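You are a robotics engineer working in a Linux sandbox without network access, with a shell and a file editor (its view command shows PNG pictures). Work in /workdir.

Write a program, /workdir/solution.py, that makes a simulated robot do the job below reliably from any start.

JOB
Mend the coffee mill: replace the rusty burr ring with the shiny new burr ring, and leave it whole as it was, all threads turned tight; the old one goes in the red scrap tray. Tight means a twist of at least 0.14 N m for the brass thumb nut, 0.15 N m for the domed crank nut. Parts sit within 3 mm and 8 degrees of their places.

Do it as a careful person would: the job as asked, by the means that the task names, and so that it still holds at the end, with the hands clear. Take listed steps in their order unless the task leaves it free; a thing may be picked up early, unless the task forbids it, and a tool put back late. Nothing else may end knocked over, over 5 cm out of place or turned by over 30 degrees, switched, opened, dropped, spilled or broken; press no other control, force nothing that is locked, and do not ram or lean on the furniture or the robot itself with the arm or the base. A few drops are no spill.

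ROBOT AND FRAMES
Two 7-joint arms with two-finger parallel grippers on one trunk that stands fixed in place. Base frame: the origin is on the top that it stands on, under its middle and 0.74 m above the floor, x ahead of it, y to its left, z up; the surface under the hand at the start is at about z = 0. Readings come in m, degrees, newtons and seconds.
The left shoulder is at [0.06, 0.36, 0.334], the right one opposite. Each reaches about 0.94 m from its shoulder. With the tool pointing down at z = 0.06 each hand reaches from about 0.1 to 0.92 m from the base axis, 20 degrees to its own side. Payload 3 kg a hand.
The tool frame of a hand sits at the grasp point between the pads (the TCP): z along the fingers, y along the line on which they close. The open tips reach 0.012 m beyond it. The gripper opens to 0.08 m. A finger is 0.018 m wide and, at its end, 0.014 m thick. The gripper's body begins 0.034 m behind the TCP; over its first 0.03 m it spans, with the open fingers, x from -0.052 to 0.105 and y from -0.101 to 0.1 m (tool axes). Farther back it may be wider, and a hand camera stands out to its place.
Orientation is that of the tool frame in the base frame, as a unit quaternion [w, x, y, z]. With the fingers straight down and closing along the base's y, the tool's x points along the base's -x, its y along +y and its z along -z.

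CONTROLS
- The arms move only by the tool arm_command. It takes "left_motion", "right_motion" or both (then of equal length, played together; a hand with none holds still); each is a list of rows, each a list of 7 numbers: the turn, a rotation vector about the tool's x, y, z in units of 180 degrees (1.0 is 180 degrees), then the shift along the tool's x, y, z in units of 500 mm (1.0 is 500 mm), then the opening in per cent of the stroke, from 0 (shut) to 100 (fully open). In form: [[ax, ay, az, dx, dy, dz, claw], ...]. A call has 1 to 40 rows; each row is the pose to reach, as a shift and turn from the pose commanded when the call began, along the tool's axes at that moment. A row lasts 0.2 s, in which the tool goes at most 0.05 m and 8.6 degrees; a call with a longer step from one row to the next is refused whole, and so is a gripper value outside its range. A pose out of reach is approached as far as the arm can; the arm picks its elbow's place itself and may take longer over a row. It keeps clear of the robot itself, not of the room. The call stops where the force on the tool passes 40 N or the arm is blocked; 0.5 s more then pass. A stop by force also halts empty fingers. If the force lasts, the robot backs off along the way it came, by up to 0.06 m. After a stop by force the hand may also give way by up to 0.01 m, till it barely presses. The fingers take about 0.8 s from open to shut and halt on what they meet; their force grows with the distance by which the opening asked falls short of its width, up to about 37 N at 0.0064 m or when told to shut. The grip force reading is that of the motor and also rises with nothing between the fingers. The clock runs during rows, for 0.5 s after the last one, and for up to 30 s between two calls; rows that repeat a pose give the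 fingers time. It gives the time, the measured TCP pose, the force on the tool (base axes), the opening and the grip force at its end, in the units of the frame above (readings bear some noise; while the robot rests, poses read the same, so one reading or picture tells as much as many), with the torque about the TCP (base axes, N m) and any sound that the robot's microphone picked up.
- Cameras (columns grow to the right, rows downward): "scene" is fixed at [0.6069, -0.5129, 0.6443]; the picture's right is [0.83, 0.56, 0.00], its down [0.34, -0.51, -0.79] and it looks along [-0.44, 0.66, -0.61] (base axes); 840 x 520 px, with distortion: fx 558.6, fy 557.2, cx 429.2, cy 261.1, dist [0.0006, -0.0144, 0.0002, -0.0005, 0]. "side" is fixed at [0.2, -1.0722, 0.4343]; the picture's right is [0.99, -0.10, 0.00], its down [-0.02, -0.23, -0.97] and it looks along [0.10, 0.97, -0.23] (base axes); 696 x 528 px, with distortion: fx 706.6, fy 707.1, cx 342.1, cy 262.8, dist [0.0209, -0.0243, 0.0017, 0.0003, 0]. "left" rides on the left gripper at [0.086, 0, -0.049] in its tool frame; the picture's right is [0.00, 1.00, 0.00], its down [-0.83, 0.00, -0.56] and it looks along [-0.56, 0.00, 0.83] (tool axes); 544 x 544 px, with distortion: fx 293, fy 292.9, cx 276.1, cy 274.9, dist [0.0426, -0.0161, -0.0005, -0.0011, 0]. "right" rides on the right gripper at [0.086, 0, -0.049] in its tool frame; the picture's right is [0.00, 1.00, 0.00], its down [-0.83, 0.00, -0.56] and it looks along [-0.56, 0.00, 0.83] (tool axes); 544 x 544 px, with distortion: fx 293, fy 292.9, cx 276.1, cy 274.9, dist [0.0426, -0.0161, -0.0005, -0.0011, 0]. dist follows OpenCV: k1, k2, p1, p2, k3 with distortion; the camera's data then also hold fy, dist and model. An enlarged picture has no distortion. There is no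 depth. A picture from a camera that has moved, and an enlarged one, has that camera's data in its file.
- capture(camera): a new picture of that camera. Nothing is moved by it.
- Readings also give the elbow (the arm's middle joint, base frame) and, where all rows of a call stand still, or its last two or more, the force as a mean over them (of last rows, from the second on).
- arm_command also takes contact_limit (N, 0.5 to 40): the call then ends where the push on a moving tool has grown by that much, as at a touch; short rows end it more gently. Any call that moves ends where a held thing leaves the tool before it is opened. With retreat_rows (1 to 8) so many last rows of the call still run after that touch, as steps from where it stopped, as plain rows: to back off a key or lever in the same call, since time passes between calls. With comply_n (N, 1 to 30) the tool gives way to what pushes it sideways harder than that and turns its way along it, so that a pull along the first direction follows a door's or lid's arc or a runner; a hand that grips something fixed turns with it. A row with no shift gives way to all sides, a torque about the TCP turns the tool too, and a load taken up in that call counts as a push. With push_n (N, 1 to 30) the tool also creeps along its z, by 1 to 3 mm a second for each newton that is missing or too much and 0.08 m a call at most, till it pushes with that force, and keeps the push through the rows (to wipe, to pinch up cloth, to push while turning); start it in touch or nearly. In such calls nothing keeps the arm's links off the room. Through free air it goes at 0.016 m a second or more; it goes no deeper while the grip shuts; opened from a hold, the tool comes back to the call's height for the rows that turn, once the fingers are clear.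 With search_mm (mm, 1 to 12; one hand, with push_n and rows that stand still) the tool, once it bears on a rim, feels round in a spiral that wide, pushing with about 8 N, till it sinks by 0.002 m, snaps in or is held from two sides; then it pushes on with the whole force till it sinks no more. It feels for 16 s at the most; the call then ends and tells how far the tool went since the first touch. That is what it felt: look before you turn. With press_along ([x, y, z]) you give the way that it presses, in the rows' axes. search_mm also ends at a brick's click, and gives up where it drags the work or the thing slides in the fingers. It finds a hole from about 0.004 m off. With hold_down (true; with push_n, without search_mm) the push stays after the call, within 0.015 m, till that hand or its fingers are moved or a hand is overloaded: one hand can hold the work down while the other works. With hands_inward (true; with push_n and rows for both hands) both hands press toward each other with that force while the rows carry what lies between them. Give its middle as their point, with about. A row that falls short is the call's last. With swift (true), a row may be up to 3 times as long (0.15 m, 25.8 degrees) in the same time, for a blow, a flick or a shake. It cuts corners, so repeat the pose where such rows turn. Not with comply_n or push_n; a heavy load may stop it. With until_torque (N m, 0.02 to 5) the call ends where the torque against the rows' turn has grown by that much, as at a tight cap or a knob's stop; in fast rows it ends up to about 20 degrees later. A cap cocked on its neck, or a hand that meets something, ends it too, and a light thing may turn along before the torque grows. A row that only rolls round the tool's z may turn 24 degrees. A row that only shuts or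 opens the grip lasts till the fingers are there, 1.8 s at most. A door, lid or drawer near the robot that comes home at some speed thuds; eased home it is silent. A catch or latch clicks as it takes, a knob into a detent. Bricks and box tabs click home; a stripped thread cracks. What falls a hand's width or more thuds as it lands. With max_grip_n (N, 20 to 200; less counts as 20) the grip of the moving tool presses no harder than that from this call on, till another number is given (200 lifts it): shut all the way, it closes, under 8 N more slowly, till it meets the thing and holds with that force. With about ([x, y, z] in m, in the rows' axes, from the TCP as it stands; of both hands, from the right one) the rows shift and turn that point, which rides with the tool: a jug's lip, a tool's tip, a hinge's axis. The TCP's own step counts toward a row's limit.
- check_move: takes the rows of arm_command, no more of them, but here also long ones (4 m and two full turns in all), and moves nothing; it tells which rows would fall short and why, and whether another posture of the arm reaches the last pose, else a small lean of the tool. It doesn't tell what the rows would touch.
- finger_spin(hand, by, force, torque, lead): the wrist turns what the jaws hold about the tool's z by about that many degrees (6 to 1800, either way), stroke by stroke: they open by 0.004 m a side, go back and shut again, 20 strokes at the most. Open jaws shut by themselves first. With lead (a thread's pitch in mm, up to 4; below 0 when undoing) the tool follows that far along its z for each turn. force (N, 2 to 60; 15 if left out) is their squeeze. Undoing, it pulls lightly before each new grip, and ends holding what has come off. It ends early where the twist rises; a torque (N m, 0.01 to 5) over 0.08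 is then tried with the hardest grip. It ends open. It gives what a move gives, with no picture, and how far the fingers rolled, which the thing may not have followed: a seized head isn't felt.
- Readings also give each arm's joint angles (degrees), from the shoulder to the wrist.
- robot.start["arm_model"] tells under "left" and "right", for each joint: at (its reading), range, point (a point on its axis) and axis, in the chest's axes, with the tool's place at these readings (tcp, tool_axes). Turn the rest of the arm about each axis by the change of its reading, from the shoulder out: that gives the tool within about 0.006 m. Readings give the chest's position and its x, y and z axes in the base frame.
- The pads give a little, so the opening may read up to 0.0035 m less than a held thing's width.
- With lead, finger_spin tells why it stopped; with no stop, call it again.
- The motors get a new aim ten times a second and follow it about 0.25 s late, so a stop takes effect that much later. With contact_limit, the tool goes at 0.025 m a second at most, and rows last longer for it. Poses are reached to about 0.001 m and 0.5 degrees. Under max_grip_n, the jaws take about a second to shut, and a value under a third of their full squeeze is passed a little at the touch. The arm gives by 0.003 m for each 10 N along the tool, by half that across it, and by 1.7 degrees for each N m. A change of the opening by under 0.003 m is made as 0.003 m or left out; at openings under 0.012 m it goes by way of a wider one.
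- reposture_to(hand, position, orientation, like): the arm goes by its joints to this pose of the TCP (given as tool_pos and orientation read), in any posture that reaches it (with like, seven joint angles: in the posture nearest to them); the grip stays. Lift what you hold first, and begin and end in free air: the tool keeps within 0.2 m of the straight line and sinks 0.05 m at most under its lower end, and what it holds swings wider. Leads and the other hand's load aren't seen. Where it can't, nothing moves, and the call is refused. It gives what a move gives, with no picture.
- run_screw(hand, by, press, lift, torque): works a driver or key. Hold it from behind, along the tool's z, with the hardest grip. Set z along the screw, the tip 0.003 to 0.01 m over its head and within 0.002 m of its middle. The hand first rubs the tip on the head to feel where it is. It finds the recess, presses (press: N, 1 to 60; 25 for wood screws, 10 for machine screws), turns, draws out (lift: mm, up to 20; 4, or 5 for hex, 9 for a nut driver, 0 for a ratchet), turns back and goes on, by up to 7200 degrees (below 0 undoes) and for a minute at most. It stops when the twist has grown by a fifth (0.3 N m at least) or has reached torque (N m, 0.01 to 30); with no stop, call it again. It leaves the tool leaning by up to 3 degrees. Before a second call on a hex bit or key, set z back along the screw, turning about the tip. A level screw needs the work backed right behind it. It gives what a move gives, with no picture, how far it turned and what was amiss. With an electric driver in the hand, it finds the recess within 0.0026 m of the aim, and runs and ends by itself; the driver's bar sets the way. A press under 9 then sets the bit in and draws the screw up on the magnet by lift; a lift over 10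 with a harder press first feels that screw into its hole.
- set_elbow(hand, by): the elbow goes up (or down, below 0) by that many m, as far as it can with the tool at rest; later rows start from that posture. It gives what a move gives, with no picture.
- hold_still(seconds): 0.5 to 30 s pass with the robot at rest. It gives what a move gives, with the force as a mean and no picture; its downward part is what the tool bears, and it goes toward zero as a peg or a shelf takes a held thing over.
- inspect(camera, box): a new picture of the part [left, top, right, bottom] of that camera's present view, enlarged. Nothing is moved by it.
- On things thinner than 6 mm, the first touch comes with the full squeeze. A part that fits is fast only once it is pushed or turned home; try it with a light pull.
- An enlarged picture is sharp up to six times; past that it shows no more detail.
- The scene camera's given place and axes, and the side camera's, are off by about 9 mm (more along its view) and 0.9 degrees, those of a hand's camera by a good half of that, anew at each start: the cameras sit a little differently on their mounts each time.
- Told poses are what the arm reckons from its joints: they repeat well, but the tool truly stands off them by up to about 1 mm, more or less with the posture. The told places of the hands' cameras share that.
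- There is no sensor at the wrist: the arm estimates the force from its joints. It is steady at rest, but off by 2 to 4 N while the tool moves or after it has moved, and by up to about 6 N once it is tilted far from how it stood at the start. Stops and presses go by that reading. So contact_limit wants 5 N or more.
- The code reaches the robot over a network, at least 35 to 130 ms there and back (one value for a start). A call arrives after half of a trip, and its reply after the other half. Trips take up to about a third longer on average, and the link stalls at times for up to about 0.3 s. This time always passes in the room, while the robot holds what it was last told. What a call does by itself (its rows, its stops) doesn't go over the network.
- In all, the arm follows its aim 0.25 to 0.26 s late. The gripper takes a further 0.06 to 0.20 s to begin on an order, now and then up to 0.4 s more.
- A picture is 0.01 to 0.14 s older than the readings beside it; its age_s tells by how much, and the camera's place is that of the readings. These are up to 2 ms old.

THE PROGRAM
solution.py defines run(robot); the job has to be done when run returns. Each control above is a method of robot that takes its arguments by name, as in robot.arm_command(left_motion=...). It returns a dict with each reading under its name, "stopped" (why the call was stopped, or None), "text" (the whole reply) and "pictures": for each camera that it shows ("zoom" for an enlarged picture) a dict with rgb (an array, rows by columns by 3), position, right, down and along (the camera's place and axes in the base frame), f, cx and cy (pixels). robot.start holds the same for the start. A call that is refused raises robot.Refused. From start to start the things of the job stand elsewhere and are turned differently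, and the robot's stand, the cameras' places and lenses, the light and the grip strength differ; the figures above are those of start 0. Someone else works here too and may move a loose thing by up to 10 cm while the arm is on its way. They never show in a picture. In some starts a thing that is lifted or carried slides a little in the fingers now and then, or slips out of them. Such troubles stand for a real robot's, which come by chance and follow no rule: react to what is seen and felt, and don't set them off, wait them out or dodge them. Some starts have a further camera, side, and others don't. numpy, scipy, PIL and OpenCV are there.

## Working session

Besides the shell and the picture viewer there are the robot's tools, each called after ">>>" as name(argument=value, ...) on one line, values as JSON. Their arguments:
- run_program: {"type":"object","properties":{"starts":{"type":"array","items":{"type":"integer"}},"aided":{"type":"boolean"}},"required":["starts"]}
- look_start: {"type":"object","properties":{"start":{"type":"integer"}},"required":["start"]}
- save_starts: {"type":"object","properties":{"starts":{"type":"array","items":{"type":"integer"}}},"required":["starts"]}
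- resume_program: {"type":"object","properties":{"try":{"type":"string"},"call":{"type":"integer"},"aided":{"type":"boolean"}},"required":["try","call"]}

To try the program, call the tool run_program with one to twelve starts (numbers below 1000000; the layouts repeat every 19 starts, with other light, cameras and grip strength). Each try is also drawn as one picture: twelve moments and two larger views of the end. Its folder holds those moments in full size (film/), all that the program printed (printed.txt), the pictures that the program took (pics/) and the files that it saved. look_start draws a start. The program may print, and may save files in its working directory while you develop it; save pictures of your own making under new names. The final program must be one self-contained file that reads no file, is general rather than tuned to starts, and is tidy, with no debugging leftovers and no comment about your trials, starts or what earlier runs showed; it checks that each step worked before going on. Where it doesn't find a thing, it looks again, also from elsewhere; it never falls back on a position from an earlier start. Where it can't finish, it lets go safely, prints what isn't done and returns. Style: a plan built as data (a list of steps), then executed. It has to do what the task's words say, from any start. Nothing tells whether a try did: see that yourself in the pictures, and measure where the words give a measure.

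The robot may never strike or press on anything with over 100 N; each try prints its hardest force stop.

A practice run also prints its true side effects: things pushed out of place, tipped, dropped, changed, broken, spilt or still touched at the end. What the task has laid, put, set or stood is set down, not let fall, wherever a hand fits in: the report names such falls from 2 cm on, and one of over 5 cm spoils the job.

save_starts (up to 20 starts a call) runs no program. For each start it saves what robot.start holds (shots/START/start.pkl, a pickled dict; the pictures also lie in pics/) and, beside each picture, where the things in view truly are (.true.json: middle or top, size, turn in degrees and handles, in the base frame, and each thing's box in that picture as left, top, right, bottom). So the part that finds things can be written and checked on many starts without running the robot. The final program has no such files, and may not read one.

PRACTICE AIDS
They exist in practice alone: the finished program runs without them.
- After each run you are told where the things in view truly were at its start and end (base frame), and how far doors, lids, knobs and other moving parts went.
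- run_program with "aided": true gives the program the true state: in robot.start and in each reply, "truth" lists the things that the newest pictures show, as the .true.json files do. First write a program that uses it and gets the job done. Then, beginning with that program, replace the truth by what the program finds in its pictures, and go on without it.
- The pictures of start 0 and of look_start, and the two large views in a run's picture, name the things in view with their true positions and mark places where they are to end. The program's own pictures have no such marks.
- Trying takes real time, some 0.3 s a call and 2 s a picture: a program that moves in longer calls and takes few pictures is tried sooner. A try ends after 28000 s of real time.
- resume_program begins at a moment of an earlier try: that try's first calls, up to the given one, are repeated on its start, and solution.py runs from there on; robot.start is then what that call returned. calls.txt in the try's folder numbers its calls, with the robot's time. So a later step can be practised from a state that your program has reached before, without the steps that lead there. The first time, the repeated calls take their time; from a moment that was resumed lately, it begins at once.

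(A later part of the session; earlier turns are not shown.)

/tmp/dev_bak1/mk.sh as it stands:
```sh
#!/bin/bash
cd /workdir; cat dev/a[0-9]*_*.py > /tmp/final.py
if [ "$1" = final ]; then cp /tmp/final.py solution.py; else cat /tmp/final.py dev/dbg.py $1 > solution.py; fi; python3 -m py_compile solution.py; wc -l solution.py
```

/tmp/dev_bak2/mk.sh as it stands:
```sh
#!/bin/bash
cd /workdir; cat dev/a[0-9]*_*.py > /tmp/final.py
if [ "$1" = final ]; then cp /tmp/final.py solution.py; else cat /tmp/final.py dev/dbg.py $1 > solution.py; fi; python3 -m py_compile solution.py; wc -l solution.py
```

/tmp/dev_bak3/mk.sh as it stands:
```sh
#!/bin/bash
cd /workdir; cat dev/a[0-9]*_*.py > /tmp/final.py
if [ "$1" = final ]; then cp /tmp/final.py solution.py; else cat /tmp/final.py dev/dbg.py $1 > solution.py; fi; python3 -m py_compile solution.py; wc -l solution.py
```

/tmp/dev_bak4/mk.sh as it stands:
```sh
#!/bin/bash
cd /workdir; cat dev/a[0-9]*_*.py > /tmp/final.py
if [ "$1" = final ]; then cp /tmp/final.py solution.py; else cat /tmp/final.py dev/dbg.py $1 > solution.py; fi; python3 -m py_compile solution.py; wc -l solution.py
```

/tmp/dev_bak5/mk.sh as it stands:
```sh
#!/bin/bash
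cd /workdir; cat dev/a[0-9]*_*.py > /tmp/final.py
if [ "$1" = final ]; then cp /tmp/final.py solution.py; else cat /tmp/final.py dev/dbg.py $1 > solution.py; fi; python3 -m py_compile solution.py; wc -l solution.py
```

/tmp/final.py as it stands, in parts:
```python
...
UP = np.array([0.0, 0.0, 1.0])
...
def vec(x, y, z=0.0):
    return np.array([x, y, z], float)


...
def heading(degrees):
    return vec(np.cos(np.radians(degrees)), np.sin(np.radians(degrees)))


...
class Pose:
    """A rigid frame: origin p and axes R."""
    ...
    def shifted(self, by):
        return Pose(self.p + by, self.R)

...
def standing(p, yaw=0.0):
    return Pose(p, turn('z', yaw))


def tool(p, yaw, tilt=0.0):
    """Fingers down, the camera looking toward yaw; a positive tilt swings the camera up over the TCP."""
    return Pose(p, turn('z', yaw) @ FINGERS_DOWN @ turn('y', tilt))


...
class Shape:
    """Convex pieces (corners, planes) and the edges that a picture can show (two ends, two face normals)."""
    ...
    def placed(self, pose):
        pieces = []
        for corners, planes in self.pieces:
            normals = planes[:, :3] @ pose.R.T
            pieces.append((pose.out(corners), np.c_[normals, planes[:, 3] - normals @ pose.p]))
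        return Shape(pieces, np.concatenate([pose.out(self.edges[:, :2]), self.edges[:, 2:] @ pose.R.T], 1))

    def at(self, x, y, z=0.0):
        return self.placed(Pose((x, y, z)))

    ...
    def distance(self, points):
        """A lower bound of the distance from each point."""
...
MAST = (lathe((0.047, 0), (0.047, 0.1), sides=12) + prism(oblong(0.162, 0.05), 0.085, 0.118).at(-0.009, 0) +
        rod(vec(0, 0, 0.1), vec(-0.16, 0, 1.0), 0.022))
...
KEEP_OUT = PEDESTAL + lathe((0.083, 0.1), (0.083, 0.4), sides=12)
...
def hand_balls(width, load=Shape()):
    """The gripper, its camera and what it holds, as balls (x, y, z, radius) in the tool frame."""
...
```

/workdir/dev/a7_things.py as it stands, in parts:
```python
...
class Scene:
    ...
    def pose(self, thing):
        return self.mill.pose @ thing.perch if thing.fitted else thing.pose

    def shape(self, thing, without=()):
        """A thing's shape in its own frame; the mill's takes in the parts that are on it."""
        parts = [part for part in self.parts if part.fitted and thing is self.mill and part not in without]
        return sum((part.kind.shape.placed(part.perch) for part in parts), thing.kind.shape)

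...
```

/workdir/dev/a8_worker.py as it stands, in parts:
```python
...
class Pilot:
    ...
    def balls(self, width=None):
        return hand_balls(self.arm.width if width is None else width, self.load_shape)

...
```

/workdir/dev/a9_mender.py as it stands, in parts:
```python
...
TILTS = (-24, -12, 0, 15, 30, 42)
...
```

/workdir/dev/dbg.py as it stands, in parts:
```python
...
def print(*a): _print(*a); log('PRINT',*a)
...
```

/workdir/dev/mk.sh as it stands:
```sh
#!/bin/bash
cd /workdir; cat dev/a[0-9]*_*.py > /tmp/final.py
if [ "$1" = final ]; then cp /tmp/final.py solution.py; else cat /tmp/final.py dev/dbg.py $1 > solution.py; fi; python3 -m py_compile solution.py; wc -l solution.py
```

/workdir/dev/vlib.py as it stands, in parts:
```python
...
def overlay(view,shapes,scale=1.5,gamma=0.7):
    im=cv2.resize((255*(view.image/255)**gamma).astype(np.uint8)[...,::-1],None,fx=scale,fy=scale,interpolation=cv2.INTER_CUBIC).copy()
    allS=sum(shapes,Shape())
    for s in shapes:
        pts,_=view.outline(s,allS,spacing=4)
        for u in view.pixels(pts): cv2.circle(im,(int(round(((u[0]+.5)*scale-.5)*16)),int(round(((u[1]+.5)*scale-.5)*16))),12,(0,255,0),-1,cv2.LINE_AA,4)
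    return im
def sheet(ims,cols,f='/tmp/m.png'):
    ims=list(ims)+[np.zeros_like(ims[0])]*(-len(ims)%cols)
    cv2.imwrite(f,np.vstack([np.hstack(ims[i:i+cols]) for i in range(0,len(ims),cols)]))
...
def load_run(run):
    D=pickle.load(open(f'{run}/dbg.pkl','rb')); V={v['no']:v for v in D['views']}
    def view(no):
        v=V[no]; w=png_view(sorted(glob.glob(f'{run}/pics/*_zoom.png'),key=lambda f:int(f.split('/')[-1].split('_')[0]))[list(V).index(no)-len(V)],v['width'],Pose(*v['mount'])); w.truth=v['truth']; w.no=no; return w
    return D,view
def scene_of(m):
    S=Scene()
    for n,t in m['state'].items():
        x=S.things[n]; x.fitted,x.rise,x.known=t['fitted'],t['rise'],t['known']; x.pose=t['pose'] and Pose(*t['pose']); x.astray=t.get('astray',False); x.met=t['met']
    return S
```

```bash
cd /workdir; cat dev/res.py; cat dev/drop.py; cat dev/droptest.sh; cat dev/dl.sh
```

```text
import sys,base64,zlib,subprocess
run,call,x=sys.argv[1:4]
blob=base64.b64encode(zlib.compress(open(f'/workdir/runs/{run}/state_{call}.pkl','rb').read())).decode()
src=f'''
import base64,zlib
_STATE=pickle.loads(zlib.decompress(base64.b64decode("{blob}")))
class Resumed:
    def __init__(s,robot):
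        s._r=robot; s.start=dict(robot.hold_still(seconds=0.5)); s.start.update(_STATE['model'])
        s.start['pictures']={{h:robot.capture(camera=h)['pictures'][h] for h in ('left','right')}}; s.Refused=robot.Refused
    def __getattr__(s,n): return getattr(s._r,n)
def restore(R):
    m=Mender(R); D=_STATE; P=lambda x:x and Pose(*x)
    for n,t in D['things'].items():
        x=m.scene.things[n]; x.fitted,x.rise,x.known,x.met,x.pose=t['fitted'],t['rise'],t['known'],t['met'],P(t['pose']); x.astray=t.get('astray',False)
    m.scene.first_yaw=D.get('first_yaw',m.scene.mill.pose.yaw)
    m.arm.mount=P(D['mount']); m.arm.opening=D['opening']; m.bare=np.unpackbits(D['bare'])[:m.bare.size].reshape(m.bare.shape)>0
    m.planner.mind(m.idle.chain,m.idle.joints); _S['mender']=m; m.arm.calibrated=True
    if D['load']:
        n,h,g,i,s=D['load']; m.load=Load(m.scene.things[n],Grip(P(h),*g),P(i),P(s))
    return m
def go_on(m,R,first=None,last=None):
    global PLAN,Mender
    PLAN=PLAN[_STATE['step'] if first is None else first:last]; K=Mender
    class Again(K):
        def __new__(c,r): return m
    Mender=Again
    _run(R)
def run(robot):
    R=Spy(Resumed(robot))
    try: main(restore(R),R)
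    except Exception: print('EXC',traceback.format_exc()[-900:])
    log('END',_S['t'],_S['calls']); pickle.dump(dict(views=_S['views'],matches=_M),open('dbg.pkl','wb'))
'''+open(x).read()
open('/tmp/extra.py','w').write(src); subprocess.run(['/workdir/dev/mk.sh','/tmp/extra.py'])
def main(m,R):
    rng=np.random.default_rng(SEED); part=m.scene.things[NAME]; home=m.free_places(part)[0]
    for i,(share,tilt,height) in enumerate(DROPS+[(None,0,0)]):
        c0,t0,ok=_S['calls'],time.time(),False
        for a in range(8):
            try:
                m.get_ready()
                if not m.load:
                    if part.fitted: m.take_off(part)
                    else: m.fetch(part,m.usable_grips(part))
                if m.load and m.load.grip.fits: ok=True; break
            except (Trouble,R.Refused) as e: log('PRINT',e); m.recover()
        print('RESULT',i,ok,'attempts',a,'calls',c0,_S['calls'],f'{time.time()-t0:.0f}s'); pickle.dump(_dump(m),open(f"state_{_S['calls']}.pkl",'wb'))
        if not ok or share is None: break
        place=home+share*(m.scene.mill.pose.p-home)+rng.normal(0,0.012,3); place[2]=height
        m.begin([(rng.random()*0.5,[Pose(place,turn('z',yaw)@turn('y',tilt)@m.load.grip.hold.R)],None) for yaw in range(0,360,30)])
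        m.arm.grip(0.08); R.hold_still(seconds=2); log('DROPPED',share,tilt,place.round(3))
        m.recover(); part.shifts=0; pickle.dump(_dump(m),open(f"state_{_S['calls']}.pkl",'wb'))
    m.withdraw()
# try call name seed drops
cd /workdir; (echo "NAME='$3'; SEED=$4; DROPS=$5"; cat dev/drop.py) > /tmp/x.py; python3 dev/res.py $1 $2 /tmp/x.py
# log part-key
grep -v "^ *#.*g[0-9.]* J[^a-z]*$" $1 | grep -v "travel\|=ease_if\|=check_load\|=lower" | awk -v k="$2" '/^ *T /{ if (match($0,k"\\[\\([^)]*\\)(, \\([^)]*\\))?\\]")) { s=substr($0,RSTART,RLENGTH); gsub(/[\[\]]/,"",s); pend=s }; next } { if (pend!="" && pend!=last && ($0 ~ /=locate|=best|PRINT|RESULT/)) { print "      T " pend; last=pend }; print }' | sed -E 's/ J\[[^]]*\]//; s/; the commanded pose.*//; s/np.float64//' | grep -v "changed by as much" | cut -c1-${3:-150}
```

```bash
cd /workdir; echo 'def main(m,R): go_on(m,R)' > /tmp/x.py; python3 dev/res.py 058_start72 607 /tmp/x.py
```

```text
2045 solution.py
```

>>> resume_program(try="058_start72", call=607, aided=true)

```text
start 72: the program ran to its end; ended at 1749 s after 331 calls; force stops 0; side effects: none; picture: runs/059_start72/film.png
truly, at the start (base frame, m): coffee mill box middle [0.164, 0.184, 0.087], turned -132.0 degrees; shiny new burr ring middle [0.434, 0.063, 0.011], turned 35.0 degrees; copper hopper middle [0.164, 0.184, 0.118], turned -87.0 degrees; mill crank middle [0.137, 0.154, 0.166], turned -132.0 degrees; brass thumb nut middle [0.168, 0.116, 0.103], turned -132.0 degrees; brass thumb nut middle [0.16, 0.252, 0.103], turned -132.0 degrees; domed crank nut middle [0.164, 0.184, 0.171], turned -132.0 degrees; scrap top [0.207, -0.179, 0.004], turned 84.0 degrees; leaflet middle [0.601, -0.009, 0.133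], turned -86.0 degrees
truly, at the end (base frame, m): coffee mill box middle [0.163, 0.179, 0.087], turned -133.0 degrees; shiny new burr ring middle [0.163, 0.18, 0.093], turned -133.0 degrees; copper hopper middle [0.164, 0.179, 0.118], turned -89.0 degrees; mill crank middle [0.135, 0.15, 0.166], turned -134.0 degrees; brass thumb nut middle [0.165, 0.112, 0.103], turned -20.0 degrees; brass thumb nut middle [0.161, 0.247, 0.103], turned 63.0 degrees; domed crank nut middle [0.163, 0.179, 0.17], turned -11.0 degrees; rusty burr ring middle [0.207, -0.179, 0.015], turned -180.0 degrees; scrap top [0.207, -0.179, 0.004], turned 84.0 degrees
The mill is mended.
```

```bash
cd /workdir; bash dev/mk.sh
```

```text
2014 solution.py
```

>>> run_program(starts=[78,79,80,81,82,83], aided=true)

```text
start 78: the program ran to its end; ended at 1199 s after 577 calls; force stops 0; side effects: none; picture: runs/060_start78/film.png
truly, at the start (base frame, m): coffee mill box middle [0.399, 0.042, 0.087], turned -89.0 degrees; grounds drawer middle [0.383, 0.042, 0.031], turned -89.0 degrees; shiny new burr ring middle [0.293, -0.081, 0.011], turned -68.0 degrees; copper hopper middle [0.399, 0.042, 0.118], turned -44.0 degrees; mill crank middle [0.4, 0.001, 0.166], turned -89.0 degrees; brass thumb nut middle [0.448, -0.005, 0.103], turned -89.0 degrees; brass thumb nut middle [0.35, 0.089, 0.103], turned -89.0 degrees; domed crank nut middle [0.399, 0.042, 0.171], turned -89.0 degrees; scrap top [0.175, -0.129, 0.004], turned -72.0 degrees; leaflet middle [0.603, 0.057, 0.133], turned -86.0 degrees
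truly, at the end (base frame, m): coffee mill box middle [0.401, 0.044, 0.087], turned -90.0 degrees; grounds drawer middle [0.386, 0.045, 0.031], turned -91.0 degrees; shiny new burr ring middle [0.402, 0.044, 0.093], turned 90.0 degrees; copper hopper middle [0.402, 0.044, 0.118], turned -45.0 degrees; mill crank middle [0.401, 0.003, 0.166], turned -90.0 degrees; brass thumb nut middle [0.449, -0.004, 0.103], turned -164.0 degrees; brass thumb nut middle [0.353, 0.092, 0.103], turned -120.0 degrees; domed crank nut middle [0.401, 0.044, 0.17], turned -180.0 degrees; rusty burr ring middle [0.176, -0.13, 0.015], turned -150.0 degrees; scrap top [0.176, -0.129, 0.004], turned -72.0 degrees
The mill is mended.

start 79: the program ran to its end; ended at 1217 s after 522 calls; force stops 0; side effects: none; picture: runs/060_start79/film.png
truly, at the start (base frame, m): coffee mill box middle [0.275, 0.17, 0.087], turned -64.0 degrees; grounds drawer middle [0.26, 0.163, 0.031], turned -64.0 degrees; shiny new burr ring middle [0.262, -0.001, 0.011], turned 11.0 degrees; copper hopper middle [0.275, 0.17, 0.118], turned -19.0 degrees; mill crank middle [0.292, 0.134, 0.166], turned -64.0 degrees; brass thumb nut middle [0.339, 0.148, 0.103], turned -64.0 degrees; brass thumb nut middle [0.211, 0.192, 0.103], turned -64.0 degrees; domed crank nut middle [0.275, 0.17, 0.171], turned -64.0 degrees; rusty burr ring middle [0.275, 0.17, 0.093], turned -64.0 degrees; scrap top [0.176, -0.197, 0.004], turned -63.0 degrees; leaflet middle [0.49, 0.045, 0.133], turned -92.0 degrees
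truly, at the end (base frame, m): coffee mill box middle [0.276, 0.172, 0.087], turned -65.0 degrees; grounds drawer middle [0.262, 0.166, 0.031], turned -65.0 degrees; shiny new burr ring middle [0.276, 0.172, 0.093], turned 116.0 degrees; copper hopper middle [0.276, 0.172, 0.118], turned -20.0 degrees; mill crank middle [0.293, 0.134, 0.163], turned -65.0 degrees; brass thumb nut middle [0.34, 0.148, 0.103], turned -145.0 degrees; brass thumb nut middle [0.212, 0.195, 0.103], turned -118.0 degrees; domed crank nut middle [0.075, 0.038, 0.01], turned 95.0 degrees; rusty burr ring middle [0.175, -0.196, 0.015], turned 60.0 degrees; scrap top [0.176, -0.197, 0.004], turned -63.0 degrees
screw on the domed nut: the right arm was stopped: stopped (right hand): the held thing left the tool; the commanded pose is now the measured one
screw on the domed nut: the hand finds no way there
screw on the domed nut: the hand finds no way there
screw on the domed nut: the hand finds no way there
screw on the domed nut: the hand finds no way there
screw on the domed nut: the hand finds no way there
screw on the domed nut: the hand finds no way there
screw on the domed nut: the hand finds no way there
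Not done: screw on the domed nut; turn back the crank; tighten the domed nut; square up the crank; check on the rusty burr ring

start 80: the program ran to its end; ended at 788 s after 296 calls; force stops 0; side effects: none; picture: runs/060_start80/film.png
truly, at the start (base frame, m): coffee mill box middle [0.206, 0.02, 0.087], turned -76.0 degrees; grounds drawer middle [0.19, 0.016, 0.031], turned -76.0 degrees; shiny new burr ring middle [0.089, -0.128, 0.011], turned -68.0 degrees; copper hopper middle [0.206, 0.02, 0.118], turned -31.0 degrees; mill crank middle [0.216, -0.019, 0.166], turned -76.0 degrees; brass thumb nut middle [0.264, -0.015, 0.103], turned -76.0 degrees; brass thumb nut middle [0.148, 0.055, 0.103], turned -76.0 degrees; domed crank nut middle [0.206, 0.02, 0.171], turned -76.0 degrees; scrap top [0.331, -0.286, 0.004], turned -84.0 degrees; leaflet middle [0.554, 0.088, 0.133], turned -98.0 degrees; red scrap tray middle [0.331, -0.286, 0.011], turned -84.0 degrees
truly, at the end (base frame, m): coffee mill box middle [0.205, 0.02, 0.087], turned -76.0 degrees; grounds drawer middle [0.189, 0.016, 0.031], turned -76.0 degrees; shiny new burr ring middle [0.096, -0.035, 0.011], turned -57.0 degrees; copper hopper middle [0.473, -0.44, 0.028], turned 30.0 degrees; mill crank middle [0.473, -0.259, 0.019], turned 60.0 degrees; brass thumb nut middle [0.352, 0.1, 0.008], turned -93.0 degrees; brass thumb nut middle [0.279, 0.209, 0.008], turned 173.0 degrees; domed crank nut middle [0.34, 0.172, 0.01], turned -130.0 degrees; rusty burr ring middle [0.33, -0.286, 0.015], turned -180.0 degrees; scrap top [0.331, -0.286, 0.004], turned -84.0 degrees
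fit the new burr ring: the new burr ring is not where it was
fit the new burr ring: the hand finds no way there
fit the new burr ring: the hand finds no way there
fit the new burr ring: the hand finds no way there
fit the new burr ring: the hand finds no way there
fit the new burr ring: the hand finds no way there
fit the new burr ring: the hand finds no way there
fit the new burr ring: the hand finds no way there
Not done: fit the new burr ring; fit the hopper; screw on the first thumb nut; screw on the second thumb nut; stand the mill as it stood ; fit the crank; screw on the domed nut; turn back the crank; tighten the domed nut; square up the crank; check on the rusty burr ring

start 81: the program ran to its end; ended at 1320 s after 678 calls; force stops 1, the hardest at 40 N; side effects: none; picture: runs/060_start81/film.png
truly, at the start (base frame, m): coffee mill box middle [0.13, 0.101, 0.087], turned -24.0 degrees; grounds drawer middle [0.122, 0.081, 0.031], turned -23.0 degrees; shiny new burr ring middle [0.306, 0.22, 0.011], turned -110.0 degrees; copper hopper middle [0.129, 0.102, 0.118], turned 21.0 degrees; mill crank middle [0.167, 0.087, 0.166], turned -21.0 degrees; brass thumb nut middle [0.193, 0.126, 0.103], turned -23.0 degrees; brass thumb nut middle [0.066, 0.076, 0.103], turned -23.0 degrees; domed crank nut middle [0.13, 0.101, 0.171], turned -23.0 degrees; rusty burr ring middle [0.129, 0.101, 0.093], turned -23.0 degrees; scrap top [0.32, 0.031, 0.004], turned -3.0 degrees; leaflet middle [0.6, 0.319, 0.133], turned -102.0 degrees; red scrap tray middle [0.32, 0.031, 0.011], turned -3.0 degrees
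truly, at the end (base frame, m): coffee mill box middle [0.129, 0.099, 0.087], turned -29.0 degrees; grounds drawer middle [0.117, 0.076, 0.031], turned -29.0 degrees; shiny new burr ring middle [0.128, 0.099, 0.093], turned -30.0 degrees; copper hopper middle [0.129, 0.099, 0.118], turned 15.0 degrees; mill crank middle [0.164, 0.078, 0.165], turned -30.0 degrees; brass thumb nut middle [0.194, 0.117, 0.103], turned -180.0 degrees; brass thumb nut middle [0.063, 0.08, 0.103], turned -142.0 degrees; domed crank nut middle [0.129, 0.099, 0.17], turned -102.0 degrees; rusty burr ring middle [0.319, 0.031, 0.015], turned -30.0 degrees; scrap top [0.32, 0.031, 0.004], turned -3.0 degrees
screw on the first thumb nut: the first thumb nut is not where it was
stand the mill as it stood : the right arm was stopped: stopped in row 9 (right hand): the force on the tool passed its limit at 40 N (the readings are from after the stop); the commanded pose is now the measured one
The mill is mended.

start 82: the program ran to its end; ended at 1282 s after 625 calls; force stops 0; side effects: none; picture: runs/060_start82/film.png
truly, at the start (base frame, m): coffee mill box middle [0.272, 0.172, 0.087], turned -85.0 degrees; grounds drawer middle [0.256, 0.17, 0.031], turned -85.0 degrees; shiny new burr ring middle [0.055, 0.222, 0.011], turned -87.0 degrees; copper hopper middle [0.272, 0.172, 0.118], turned -40.0 degrees; mill crank middle [0.276, 0.131, 0.166], turned -85.0 degrees; brass thumb nut middle [0.324, 0.128, 0.103], turned -85.0 degrees; brass thumb nut middle [0.22, 0.216, 0.103], turned -85.0 degrees; domed crank nut middle [0.272, 0.172, 0.171], turned -85.0 degrees; scrap top [0.276, -0.087, 0.004], turned -102.0 degrees; leaflet middle [0.596, 0.172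, 0.133], turned -93.0 degrees
truly, at the end (base frame, m): coffee mill box middle [0.272, 0.173, 0.087], turned -86.0 degrees; grounds drawer middle [0.257, 0.173, 0.031], turned -86.0 degrees; shiny new burr ring middle [0.273, 0.174, 0.093], turned 94.0 degrees; copper hopper middle [0.273, 0.174, 0.118], turned -41.0 degrees; mill crank middle [0.276, 0.133, 0.166], turned -84.0 degrees; brass thumb nut middle [0.323, 0.129, 0.103], turned -132.0 degrees; brass thumb nut middle [0.221, 0.218, 0.103], turned -141.0 degrees; domed crank nut middle [0.272, 0.173, 0.17], turned 175.0 degrees; rusty burr ring middle [0.275, -0.084, 0.015], turned 0.0 degrees; scrap top [0.276, -0.087, 0.004], turned -102.0 degrees
The mill is mended.

start 83: the program ran to its end; ended at 1266 s after 588 calls; force stops 0; side effects: none; picture: runs/060_start83/film.png
truly, at the start (base frame, m): coffee mill box middle [0.359, 0.208, 0.087], turned -77.0 degrees; grounds drawer middle [0.344, 0.204, 0.031], turned -77.0 degrees; shiny new burr ring middle [0.286, 0.073, 0.011], turned -162.0 degrees; copper hopper middle [0.359, 0.208, 0.118], turned -32.0 degrees; mill crank middle [0.368, 0.168, 0.166], turned -77.0 degrees; brass thumb nut middle [0.417, 0.171, 0.103], turned -77.0 degrees; brass thumb nut middle [0.302, 0.244, 0.103], turned -77.0 degrees; domed crank nut middle [0.359, 0.208, 0.171], turned -77.0 degrees; rusty burr ring middle [0.359, 0.208, 0.093], turned -77.0 degrees; scrap top [0.138, 0.01, 0.004], turned 162.0 degrees; leaflet middle [0.588, 0.207, 0.133], turned -97.0 degrees
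truly, at the end (base frame, m): coffee mill box middle [0.358, 0.21, 0.087], turned -75.0 degrees; grounds drawer middle [0.344, 0.207, 0.031], turned -76.0 degrees; shiny new burr ring middle [0.359, 0.21, 0.093], turned 105.0 degrees; copper hopper middle [0.358, 0.21, 0.118], turned -30.0 degrees; mill crank middle [0.369, 0.171, 0.166], turned -74.0 degrees; brass thumb nut middle [0.417, 0.176, 0.103], turned 138.0 degrees; brass thumb nut middle [0.299, 0.244, 0.103], turned -59.0 degrees; domed crank nut middle [0.358, 0.21, 0.17], turned -173.0 degrees; rusty burr ring middle [0.137, 0.011, 0.015], turned -90.0 degrees; scrap top [0.138, 0.01, 0.004], turned 162.0 degrees
The mill is mended.
```

```bash
cd /workdir; python3 - <<'EOF'
import cv2,numpy as np
a=[cv2.imread(f'runs/060_start{s}/film.png')[600:] for s in (79,80)]
cv2.imwrite('/tmp/m.png',np.vstack(a))
EOF
bash dev/dl.sh runs/060_start80/log.txt new | sed -n '/STEP refit new/,$p' | head -60;  bash dev/dl.sh runs/060_start79/log.txt dome | sed -n '/STEP refit domed/,$p' | head -40
```

```text
STEP refit new burr ring call 238 t538.6
  =ease_of_taking new burr ring 3 grips -9.00 0
  shift new burr ring 
  =ease_of_taking new burr ring 147 grips -4.13 0
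  =ease_of_taking new burr ring 147 grips 1.81 1
  change_arms  
  calibrate  
  =calibrate  (0.2053,0.0204,0.0000|-76.3,0.0) [  0.7   0.8 -11.3][ 1.  -0.1 -0.2] ([248, 250, 252], 0.83)
  pick_up new burr ring 
      T new(0.096, -0.035, 0.011, -57.0, 0)
  =best_match new burr ring (0.0850,-0.1236,0.0000|113.5,0.0) ([259, 261], 0.03) was (0.0883,-0.1293,0.0000|111.8,0.0)
  =best_match new burr ring (0.0844,-0.1214,0.0000|118.0,0.0) ([259, 261], 0.03) was (0.0883,-0.1293,0.0000|111.8,0.0)
  =locate new burr ring at [ 0.088 -0.129  0.011] (0.0939,-0.1276,0.0234|155.1,91.1) mid [ 0.0988 -0.1178  0.0232] ([259, 261], (0.02)) 4s
PRINT fit the new burr ring: the new burr ring is not where it was
  recover  
  find new burr ring 
  =best_match new burr ring (0.0886,-0.1277,0.0000|-147.8,0.0) ([269], 0.0) was (0.0883,-0.1293,0.0000|111.8,0.0)
  =guesses new burr ring ['(0.0920,-0.0360,0.0000|0.0,0.0)']
  =best_match new burr ring (0.0941,-0.0343,0.0000|123.7,0.0) ([279], 0.61) was (0.0883,-0.1293,0.0000|111.8,0.0)
  change_arms  
STEP refit new burr ring call 282 t642.5
  =ease_of_taking new burr ring 3 grips -9.00 0
  shift new burr ring 
  =ease_of_taking new burr ring 147 grips -9.00 0
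  =ease_of_taking new burr ring 147 grips -9.00 1
  pick_up new burr ring 
PRINT fit the new burr ring: the hand finds no way there
  recover  
STEP refit new burr ring call 284 t664.0
  =ease_of_taking new burr ring 3 grips -9.00 0
  shift new burr ring 
  =ease_of_taking new burr ring 147 grips -9.00 0
  =ease_of_taking new burr ring 147 grips -9.00 1
  pick_up new burr ring 
PRINT fit the new burr ring: the hand finds no way there
  recover  
STEP refit new burr ring call 286 t685.6
  =ease_of_taking new burr ring 3 grips -9.00 0
  shift new burr ring 
  =ease_of_taking new burr ring 147 grips -9.00 0
  =ease_of_taking new burr ring 147 grips -9.00 1
  pick_up new burr ring 
PRINT fit the new burr ring: the hand finds no way there
  recover  
STEP refit new burr ring call 288 t706.2
  =ease_of_taking new burr ring 3 grips -9.00 0
  shift new burr ring 
  =ease_of_taking new burr ring 147 grips -9.00 0
  =ease_of_taking new burr ring 147 grips -9.00 1
  pick_up new burr ring 
PRINT fit the new burr ring: the hand finds no way there
  recover  
STEP refit new burr ring call 290 t727.0
  =ease_of_taking new burr ring 3 grips -9.00 0
  shift new burr ring 
  =ease_of_taking new burr ring 147 grips -9.00 0
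  =ease_of_taking new burr ring 147 grips -9.00 1
  pick_up new burr ring 
PRINT fit the new burr ring: the hand finds no way there
  recover  
STEP refit domed nut call 457 t983.1
  =ease_of_taking domed nut 1 grips 1.77 0
  pick_up domed nut 
  =best_match domed nut (0.1007,0.1479,0.0000|149.7,0.0) ([463, 465], 0.61) was (0.1001,0.1474,0.0000|149.7,0.0)
  insert domed nut 
    #475 t1015.0 Rrep0 p[0.1122, 0.1507, 0.3814] F[0.0, 0.1, 0.7] Tz-0.01 w0.0 g28.1 stopped (right hand): the held thing left the tool
      T dome(0.091, 0.063, 0.014, -174.0, 132)
PRINT screw on the domed nut: the right arm was stopped: stopped (right hand): the held thing left the tool
  recover  
STEP refit domed nut call 477 t1017.6
  find domed nut 
  hunt domed nut 
      T dome(0.075, 0.038, 0.01, 95.0, 0)
  =locate domed nut at [0.112 0.151 0.   ] (0.1768,0.1825,0.0053|18.7,48.5) mid [0.1839 0.1849 0.0119] ([483, 485], (0.03)) 14s
  =guesses domed nut ['(0.0840,0.0360,0.0000|0.0,0.0)', '(0.2440,0.2560,0.0000|0.0,0.0)', '(0.3560,0.0960,0.0000|0.0,0.0)']
  =locate domed nut at [0.084 0.036 0.   ] (0.0757,0.0368,0.0000|-1.4,0.0) mid [0.0757 0.0368 0.01  ] ([506, 508], (0.58)) 12s
  =ease_of_taking domed nut 1 grips -9.00 0
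  shift domed nut 
  =ease_of_taking domed nut 145 grips -9.00 0
  =ease_of_taking domed nut 145 grips -9.00 1
  pick_up domed nut 
PRINT screw on the domed nut: the hand finds no way there
  recover  
STEP refit domed nut call 510 t1097.0
  =ease_of_taking domed nut 1 grips -9.00 0
  shift domed nut 
  =ease_of_taking domed nut 145 grips -9.00 0
  =ease_of_taking domed nut 145 grips -9.00 1
  pick_up domed nut 
PRINT screw on the domed nut: the hand finds no way there
  recover  
STEP refit domed nut call 512 t1116.4
  =ease_of_taking domed nut 1 grips -9.00 0
  shift domed nut 
  =ease_of_taking domed nut 145 grips -9.00 0
  =ease_of_taking domed nut 145 grips -9.00 1
  pick_up domed nut 
PRINT screw on the domed nut: the hand finds no way there
  recover  
STEP refit domed nut call 514 t1136.2
```

View /tmp/m.png

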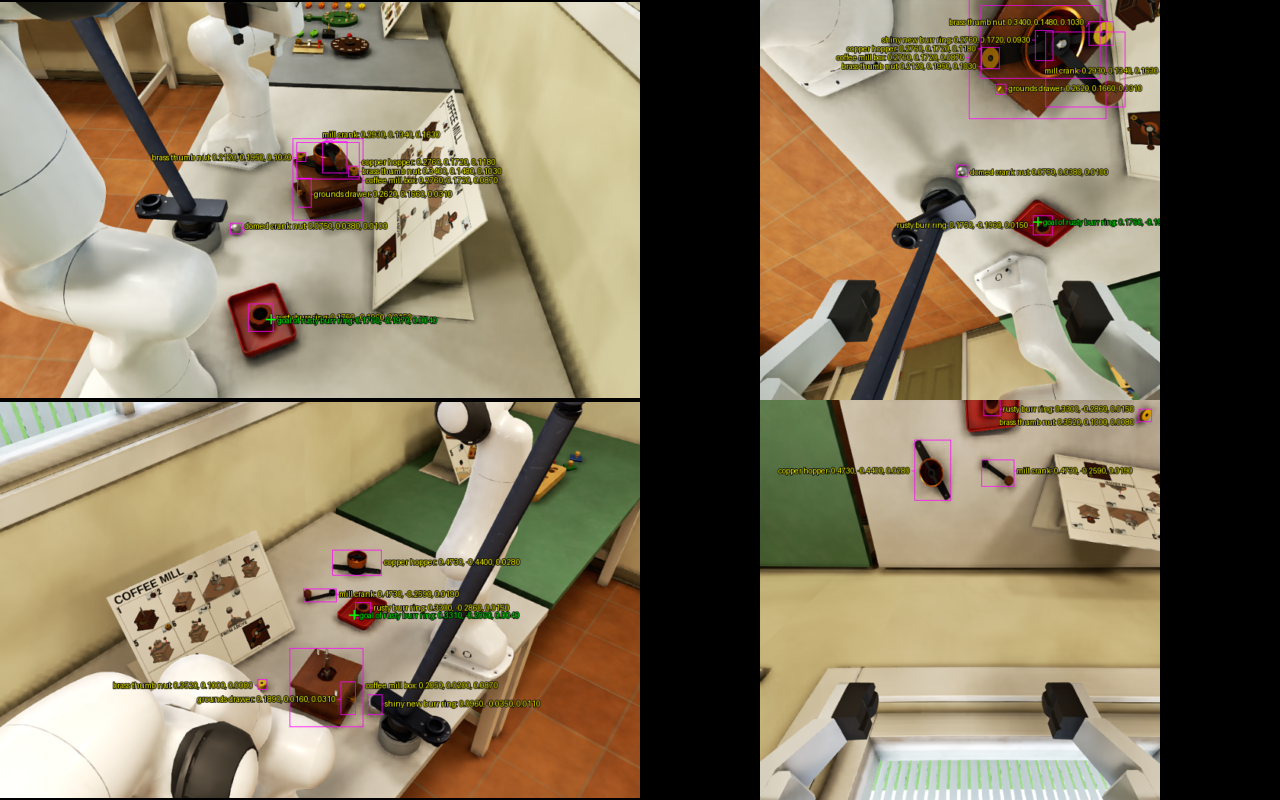

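```bash
cd /workdir; sed -n 40,80p dev/vlib.py; cat > /tmp/t5.py <<'EOF'
import os
os.environ['OMP_NUM_THREADS']='1'
exec(open('/workdir/dev/vlib.py').read())
ims=[]
for run,nos in (('060_start79',(506,508,None)),('060_start80',(279,269,None))):
    D,view=load_run('/workdir/runs/'+run)
    print([v['no'] for v in D['views']][-12:])
    for n in nos:
        n=n or [v['no'] for v in D['views']][-3 if run[-2:]=='79' else -2]
        v=view(n); ims.append(cv2.resize(overlay(v,[MAST]),(620,620)))
sheet(ims,3)
EOF
python3 /tmp/t5.py
```

```text
    d=NOMINAL_MOUNT.inv()@m; return f'{(d.p*1000).round(2)} {np.degrees(rotvec(d.R)).round(2)}'
def whole():
    return BOX+HOPPER.placed(standing(0.09*UP,45))+THUMB_NUT.at(*STUDS[0][:2],0.095)+THUMB_NUT.at(*STUDS[1][:2],0.095)+CRANK.at(0,0,0.147)+DOME_NUT.at(0,0,0.161)
def truth_of(run):
    T={}
    for v in pickle.load(open(f'{run}/views.pkl','rb')):
        for t in v['truth']: T[t['name']]=t
    s=run.split('start')[1]
    for f in glob.glob(f'/workdir/shots/{s}/pics/*.true.json'):
        for t in json.load(open(f))['things']: T.setdefault(t['name'],t)
    return T
def tpose(t): return standing(vec(*(t.get('centre') or t['top'])[:2]),t['yaw'])
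def load_run(run):
    D=pickle.load(open(f'{run}/dbg.pkl','rb')); V={v['no']:v for v in D['views']}
    def view(no):
        v=V[no]; w=png_view(sorted(glob.glob(f'{run}/pics/*_zoom.png'),key=lambda f:int(f.split('/')[-1].split('_')[0]))[list(V).index(no)-len(V)],v['width'],Pose(*v['mount'])); w.truth=v['truth']; w.no=no; return w
    return D,view
def scene_of(m):
    S=Scene()
    for n,t in m['state'].items():
        x=S.things[n]; x.fitted,x.rise,x.known=t['fitted'],t['rise'],t['known']; x.pose=t['pose'] and Pose(*t['pose']); x.astray=t.get('astray',False); x.met=t['met']
    return S
[456, 457, 463, 465, 470, 483, 485, 490, 495, 500, 506, 508]
[223, 231, 232, 238, 248, 250, 252, 259, 261, 269, 274, 279]
```

View /tmp/m.png

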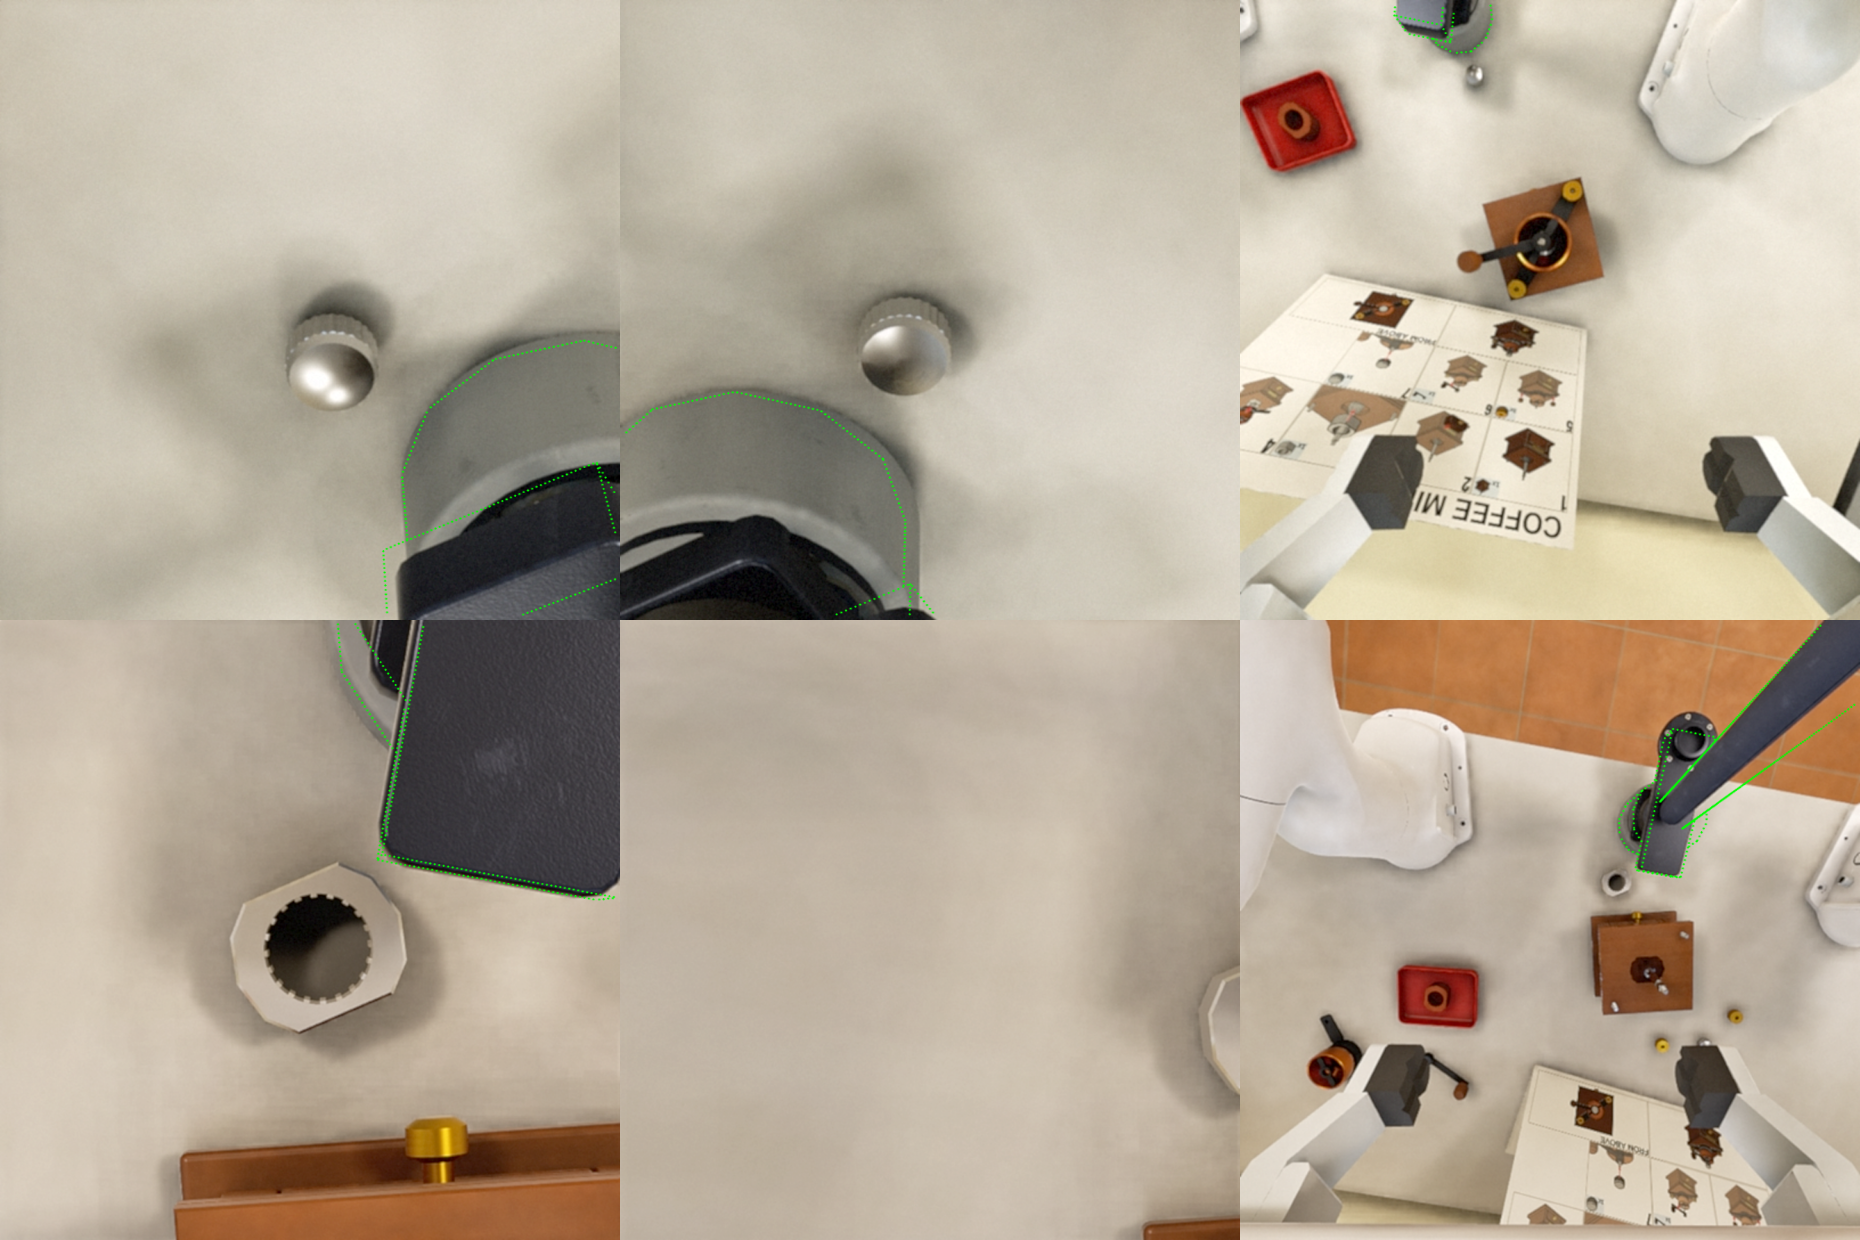

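```bash
cd /workdir; sed -n 1,45p dev/mock.py; cat > /tmp/t6.py <<'EOF'
import os,sys
os.environ['OMP_NUM_THREADS']='1'
exec(open('/workdir/dev/vlib.py').read())
from scipy.ndimage import map_coordinates
def scene(run,call):
    ST=pickle.load(open(f'/workdir/runs/{run}/state_{call}.pkl','rb'))
    return scene_of(dict(state=ST['things'])),ST
G=0.004; ax=[np.arange(-0.2,0.75,G),np.arange(-0.5,0.55,G),np.arange(0,0.2,G)]
def sdf(shape):
    out=np.zeros([len(a) for a in ax],np.float32)
    for k,z in enumerate(ax[2]): out[:,:,k]=shape.distance(np.stack(np.meshgrid(ax[0],ax[1],[z],indexing='ij'),-1)[:,:,0])
    return out
def room(F,pose,balls,X):
    r=np.full(X[0].shape,9.,np.float32)
    for b,c in zip(balls,pose.out(balls[:,:3])):
        i=np.rint((c-[ax[0][0],ax[1][0],0])/G).astype(int); k=min(max(i[2],0),len(ax[2])-1)
        r=np.minimum(r,F[np.clip(X[0]+i[0],0,len(ax[0])-1),np.clip(X[1]+i[1],0,len(ax[1])-1),k]-b[3])
    return r
ims=[]
for run,call in (('060_start79',510),('060_start80',284),('060_start81',678)):
    S,ST=scene(run,call)
    th=sum((S.shape(t).placed(t.pose) for t in (S.mill,S.leaflet,S.tray)),Shape())+MAST
    F=np.minimum(sdf(th),sdf(KEEP_OUT.at(0.06,0.36)+KEEP_OUT.at(0.06,-0.36))-0.006)
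    xs,ys=np.arange(-0.06,0.62,0.008),np.arange(-0.36,0.4,0.008)
    X=np.meshgrid(np.rint(xs/G).astype(int),np.rint(ys/G).astype(int),indexing='ij')
    for name,w,z,rad in (('nut',0.023,0.016,0.012),('ring',0.044,0.017,0.02)):
        free=room(F,Pose(vec(0,0,0.008)),np.array([[0,0,0,rad]]),X)>0
        def fam(tilts,asides,sides,op):
            ok=np.zeros(X[0].shape,bool)
            for yaw,tilt,a,s in product(range(0,360,15),tilts,asides,sides):
                if abs(a)>0.009 and a*tilt>=0: continue
                d=tool(standing(z*UP,yaw).out((a,s,0)),yaw,tilt)
                ok|=room(F,d,hand_balls(op),X)>0.002
            return ok
        A=fam(TILTS,(0,-.006,.006),(0,),w+0.018)
        big=0.012 if name=='nut' else 0.018
        B=A|fam((-24,30,42),(-big,big),(0,),w+0.018)
        s=(0.08-w-0.014)/2
        C=B|fam(TILTS,(0,-.006,.006,-big,big),(-s,s),0.08)
        D=C.copy()
        for yaw,tilt in product(range(0,360,15),(-24,0,24,42)):
            for op,fy in ((0.08,0.047),(0.08,-0.047),(0,0)):
                d=tool(z*UP,yaw,tilt); tip=d.out((0,fy,0.008))*[1,1,0]
                for way in range(0,360,30):
                    st=d.shifted(-tip-(rad+0.014)*heading(way))
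                    D|=(room(F,st,hand_balls(op),X)>0.002)&(room(F,st.shifted(0.035*heading(way)),hand_balls(op),X)>0.002)
        im=np.full(X[0].shape+(3,),255,np.uint8)
        im[~A]=(0,255,0); im[~B]=(255,200,0); im[~C]=(0,200,255); im[~D]=(0,0,255); im[~free]=(60,60,60)
        print(run,name,[int((free&~k).sum()*0.64) for k in (A,B,C,D)],'cm2',flush=True)
        ims.append(cv2.resize(im[::-1,::-1],None,fx=5,fy=5,interpolation=cv2.INTER_NEAREST))
sheet(ims[::2]+ims[1::2],3)
EOF
timeout 560 python3 /tmp/t6.py
```

```text
import sys,json,glob,pickle,time,os
os.environ['OMP_NUM_THREADS']='1'; os.environ['OPENBLAS_NUM_THREADS']='1'
exec(open('/workdir/dev/vlib.py').read())
def layout(s):
    T={}
    for f in glob.glob(f'/workdir/shots/{s}/pics/*.true.json'):
        for t in json.load(open(f))['things']: T.setdefault(t['name'],t)
    return {'coffee mill':tpose(T['coffee mill box']),'scrap tray':tpose(T['scrap']),'leaflet':tpose(T['leaflet'])@Pose((0,-0.0965,0)),'new burr ring':tpose(T['shiny new burr ring'])}
class Mock:
    class Refused(Exception): pass
    def __init__(s,n):
        s.start=pickle.load(open(f'/workdir/shots/{n}/start.pkl','rb')); s.st=dict(s.start); s.t=0; s.W=0.02; s.pics=0
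        s.K={h:Chain(s.start,h) for h in('left','right')}; s.q={h:np.radians(s.start[h+'_joint angles'])[None] for h in s.K}
        s.aim={h:Pose(*[x[0] for x in s.K[h].forward(s.q[h])[:2]]) for h in s.K}; s.minslack=99
    def reply(s,h,stop=None):
        P=s.aim[h]; x,y,z,w=Rotation.from_matrix(P.R).as_quat(); s.st.update({h+'_tool_pos':P.p,h+'_orientation':[w,x,y,z],h+'_joint angles':np.degrees(s.q[h][0]),'stopped':None,'text':stop or ''}); return s.st
    def arm_command(s,contact_limit=None,push_n=0,search_mm=0,press_along=0,**k):
        (key,rows),=k.items(); h=key[:-7]; a=s.aim[h]; assert 1<=len(rows)<=40
        for r in rows:
            P=a.nudged(np.r_[np.array(r[3:6])*.5,np.array(r[:3])*np.pi]); d=s.aim[h].inv()@P
            assert np.linalg.norm(d.p)<=0.05 and s.aim[h].angle_to(P)<=(24 if np.abs(np.r_[d.p[:2],d.R[:2,2]]).max()<1e-6 else 8.6),(d.p,s.aim[h].angle_to(P))
            q,ok=s.K[h].solve(P,s.q[h],15)
            if not ok[0]: print('     OUT OF REACH',P.p.round(3),round(P.yaw),np.degrees(s.q[h]).round()); return s.reply(h,'out of reach')
            s.q[h]=q; s.aim[h]=P; s.t+=0.2; s.st[h+'_gripper_width']=r[6]*0.0008 or s.W
        s.t+=0.6; return s.reply(h)
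    def check_move(s,**k): return {'text':''}
    def reposture_to(s,hand,position,orientation,like):
        w,x,y,z=orientation; s.aim[hand]=Pose(position,Rotation.from_quat([x,y,z,w]).as_matrix()); s.q[hand]=np.radians(like)[None]; s.t+=3.5; return s.reply(hand)
    def inspect(s,camera,box):
        assert min(box)>=0 and max(box)<=544; s.pics+=1
        c=s.aim[camera]@NOMINAL_MOUNT
        return {'pictures':{'zoom':dict(rgb=np.full((544,544,3),150,np.uint8),f=293,cx=272,cy=272,position=c.p,right=c.R[:,0],down=c.R[:,1],along=c.R[:,2])}}
def trial(n,L,verbose=False):
    R=Mock(n); g=globals(); merits=[]; parks=[]; rooms=[]; highs=[]
    def fake(views,shape,pose,*a,**k):
        for v in views: v.mount=Pose(NOMINAL_MOUNT.p,NOMINAL_MOUNT.R)
        return pose,0.7
    g['match']=fake; g['evidence']=lambda *a:0.7
    Mender.guesses=lambda s,t,*a:[L[t.name]]
    Mender.best_match=lambda s,t,v,gs,r:(gs[0],0.7)
    def close_on(s,part,grip,pose): R.W=grip.width; return _close(s,part,grip,pose)
    def travel(s,route):
        merits.append((round(float(route.merit),2),s.arm.side[0]+' '+cur[0]))
        if verbose: print('    ',s.arm.side[0],cur[0],round(route.merit,2),route.path[-1].p.round(3),round(route.path[-1].yaw),np.degrees(route.posture).round())
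        return _travel(s,route)
060_start79 nut [264, 252, 83, 39] cm2
060_start79 ring [136, 126, 74, 12] cm2
060_start80 nut [199, 190, 94, 51] cm2
060_start80 ring [103, 96, 69, 33] cm2
060_start81 nut [236, 224, 120, 72] cm2
060_start81 ring [128, 117, 87, 37] cm2
```

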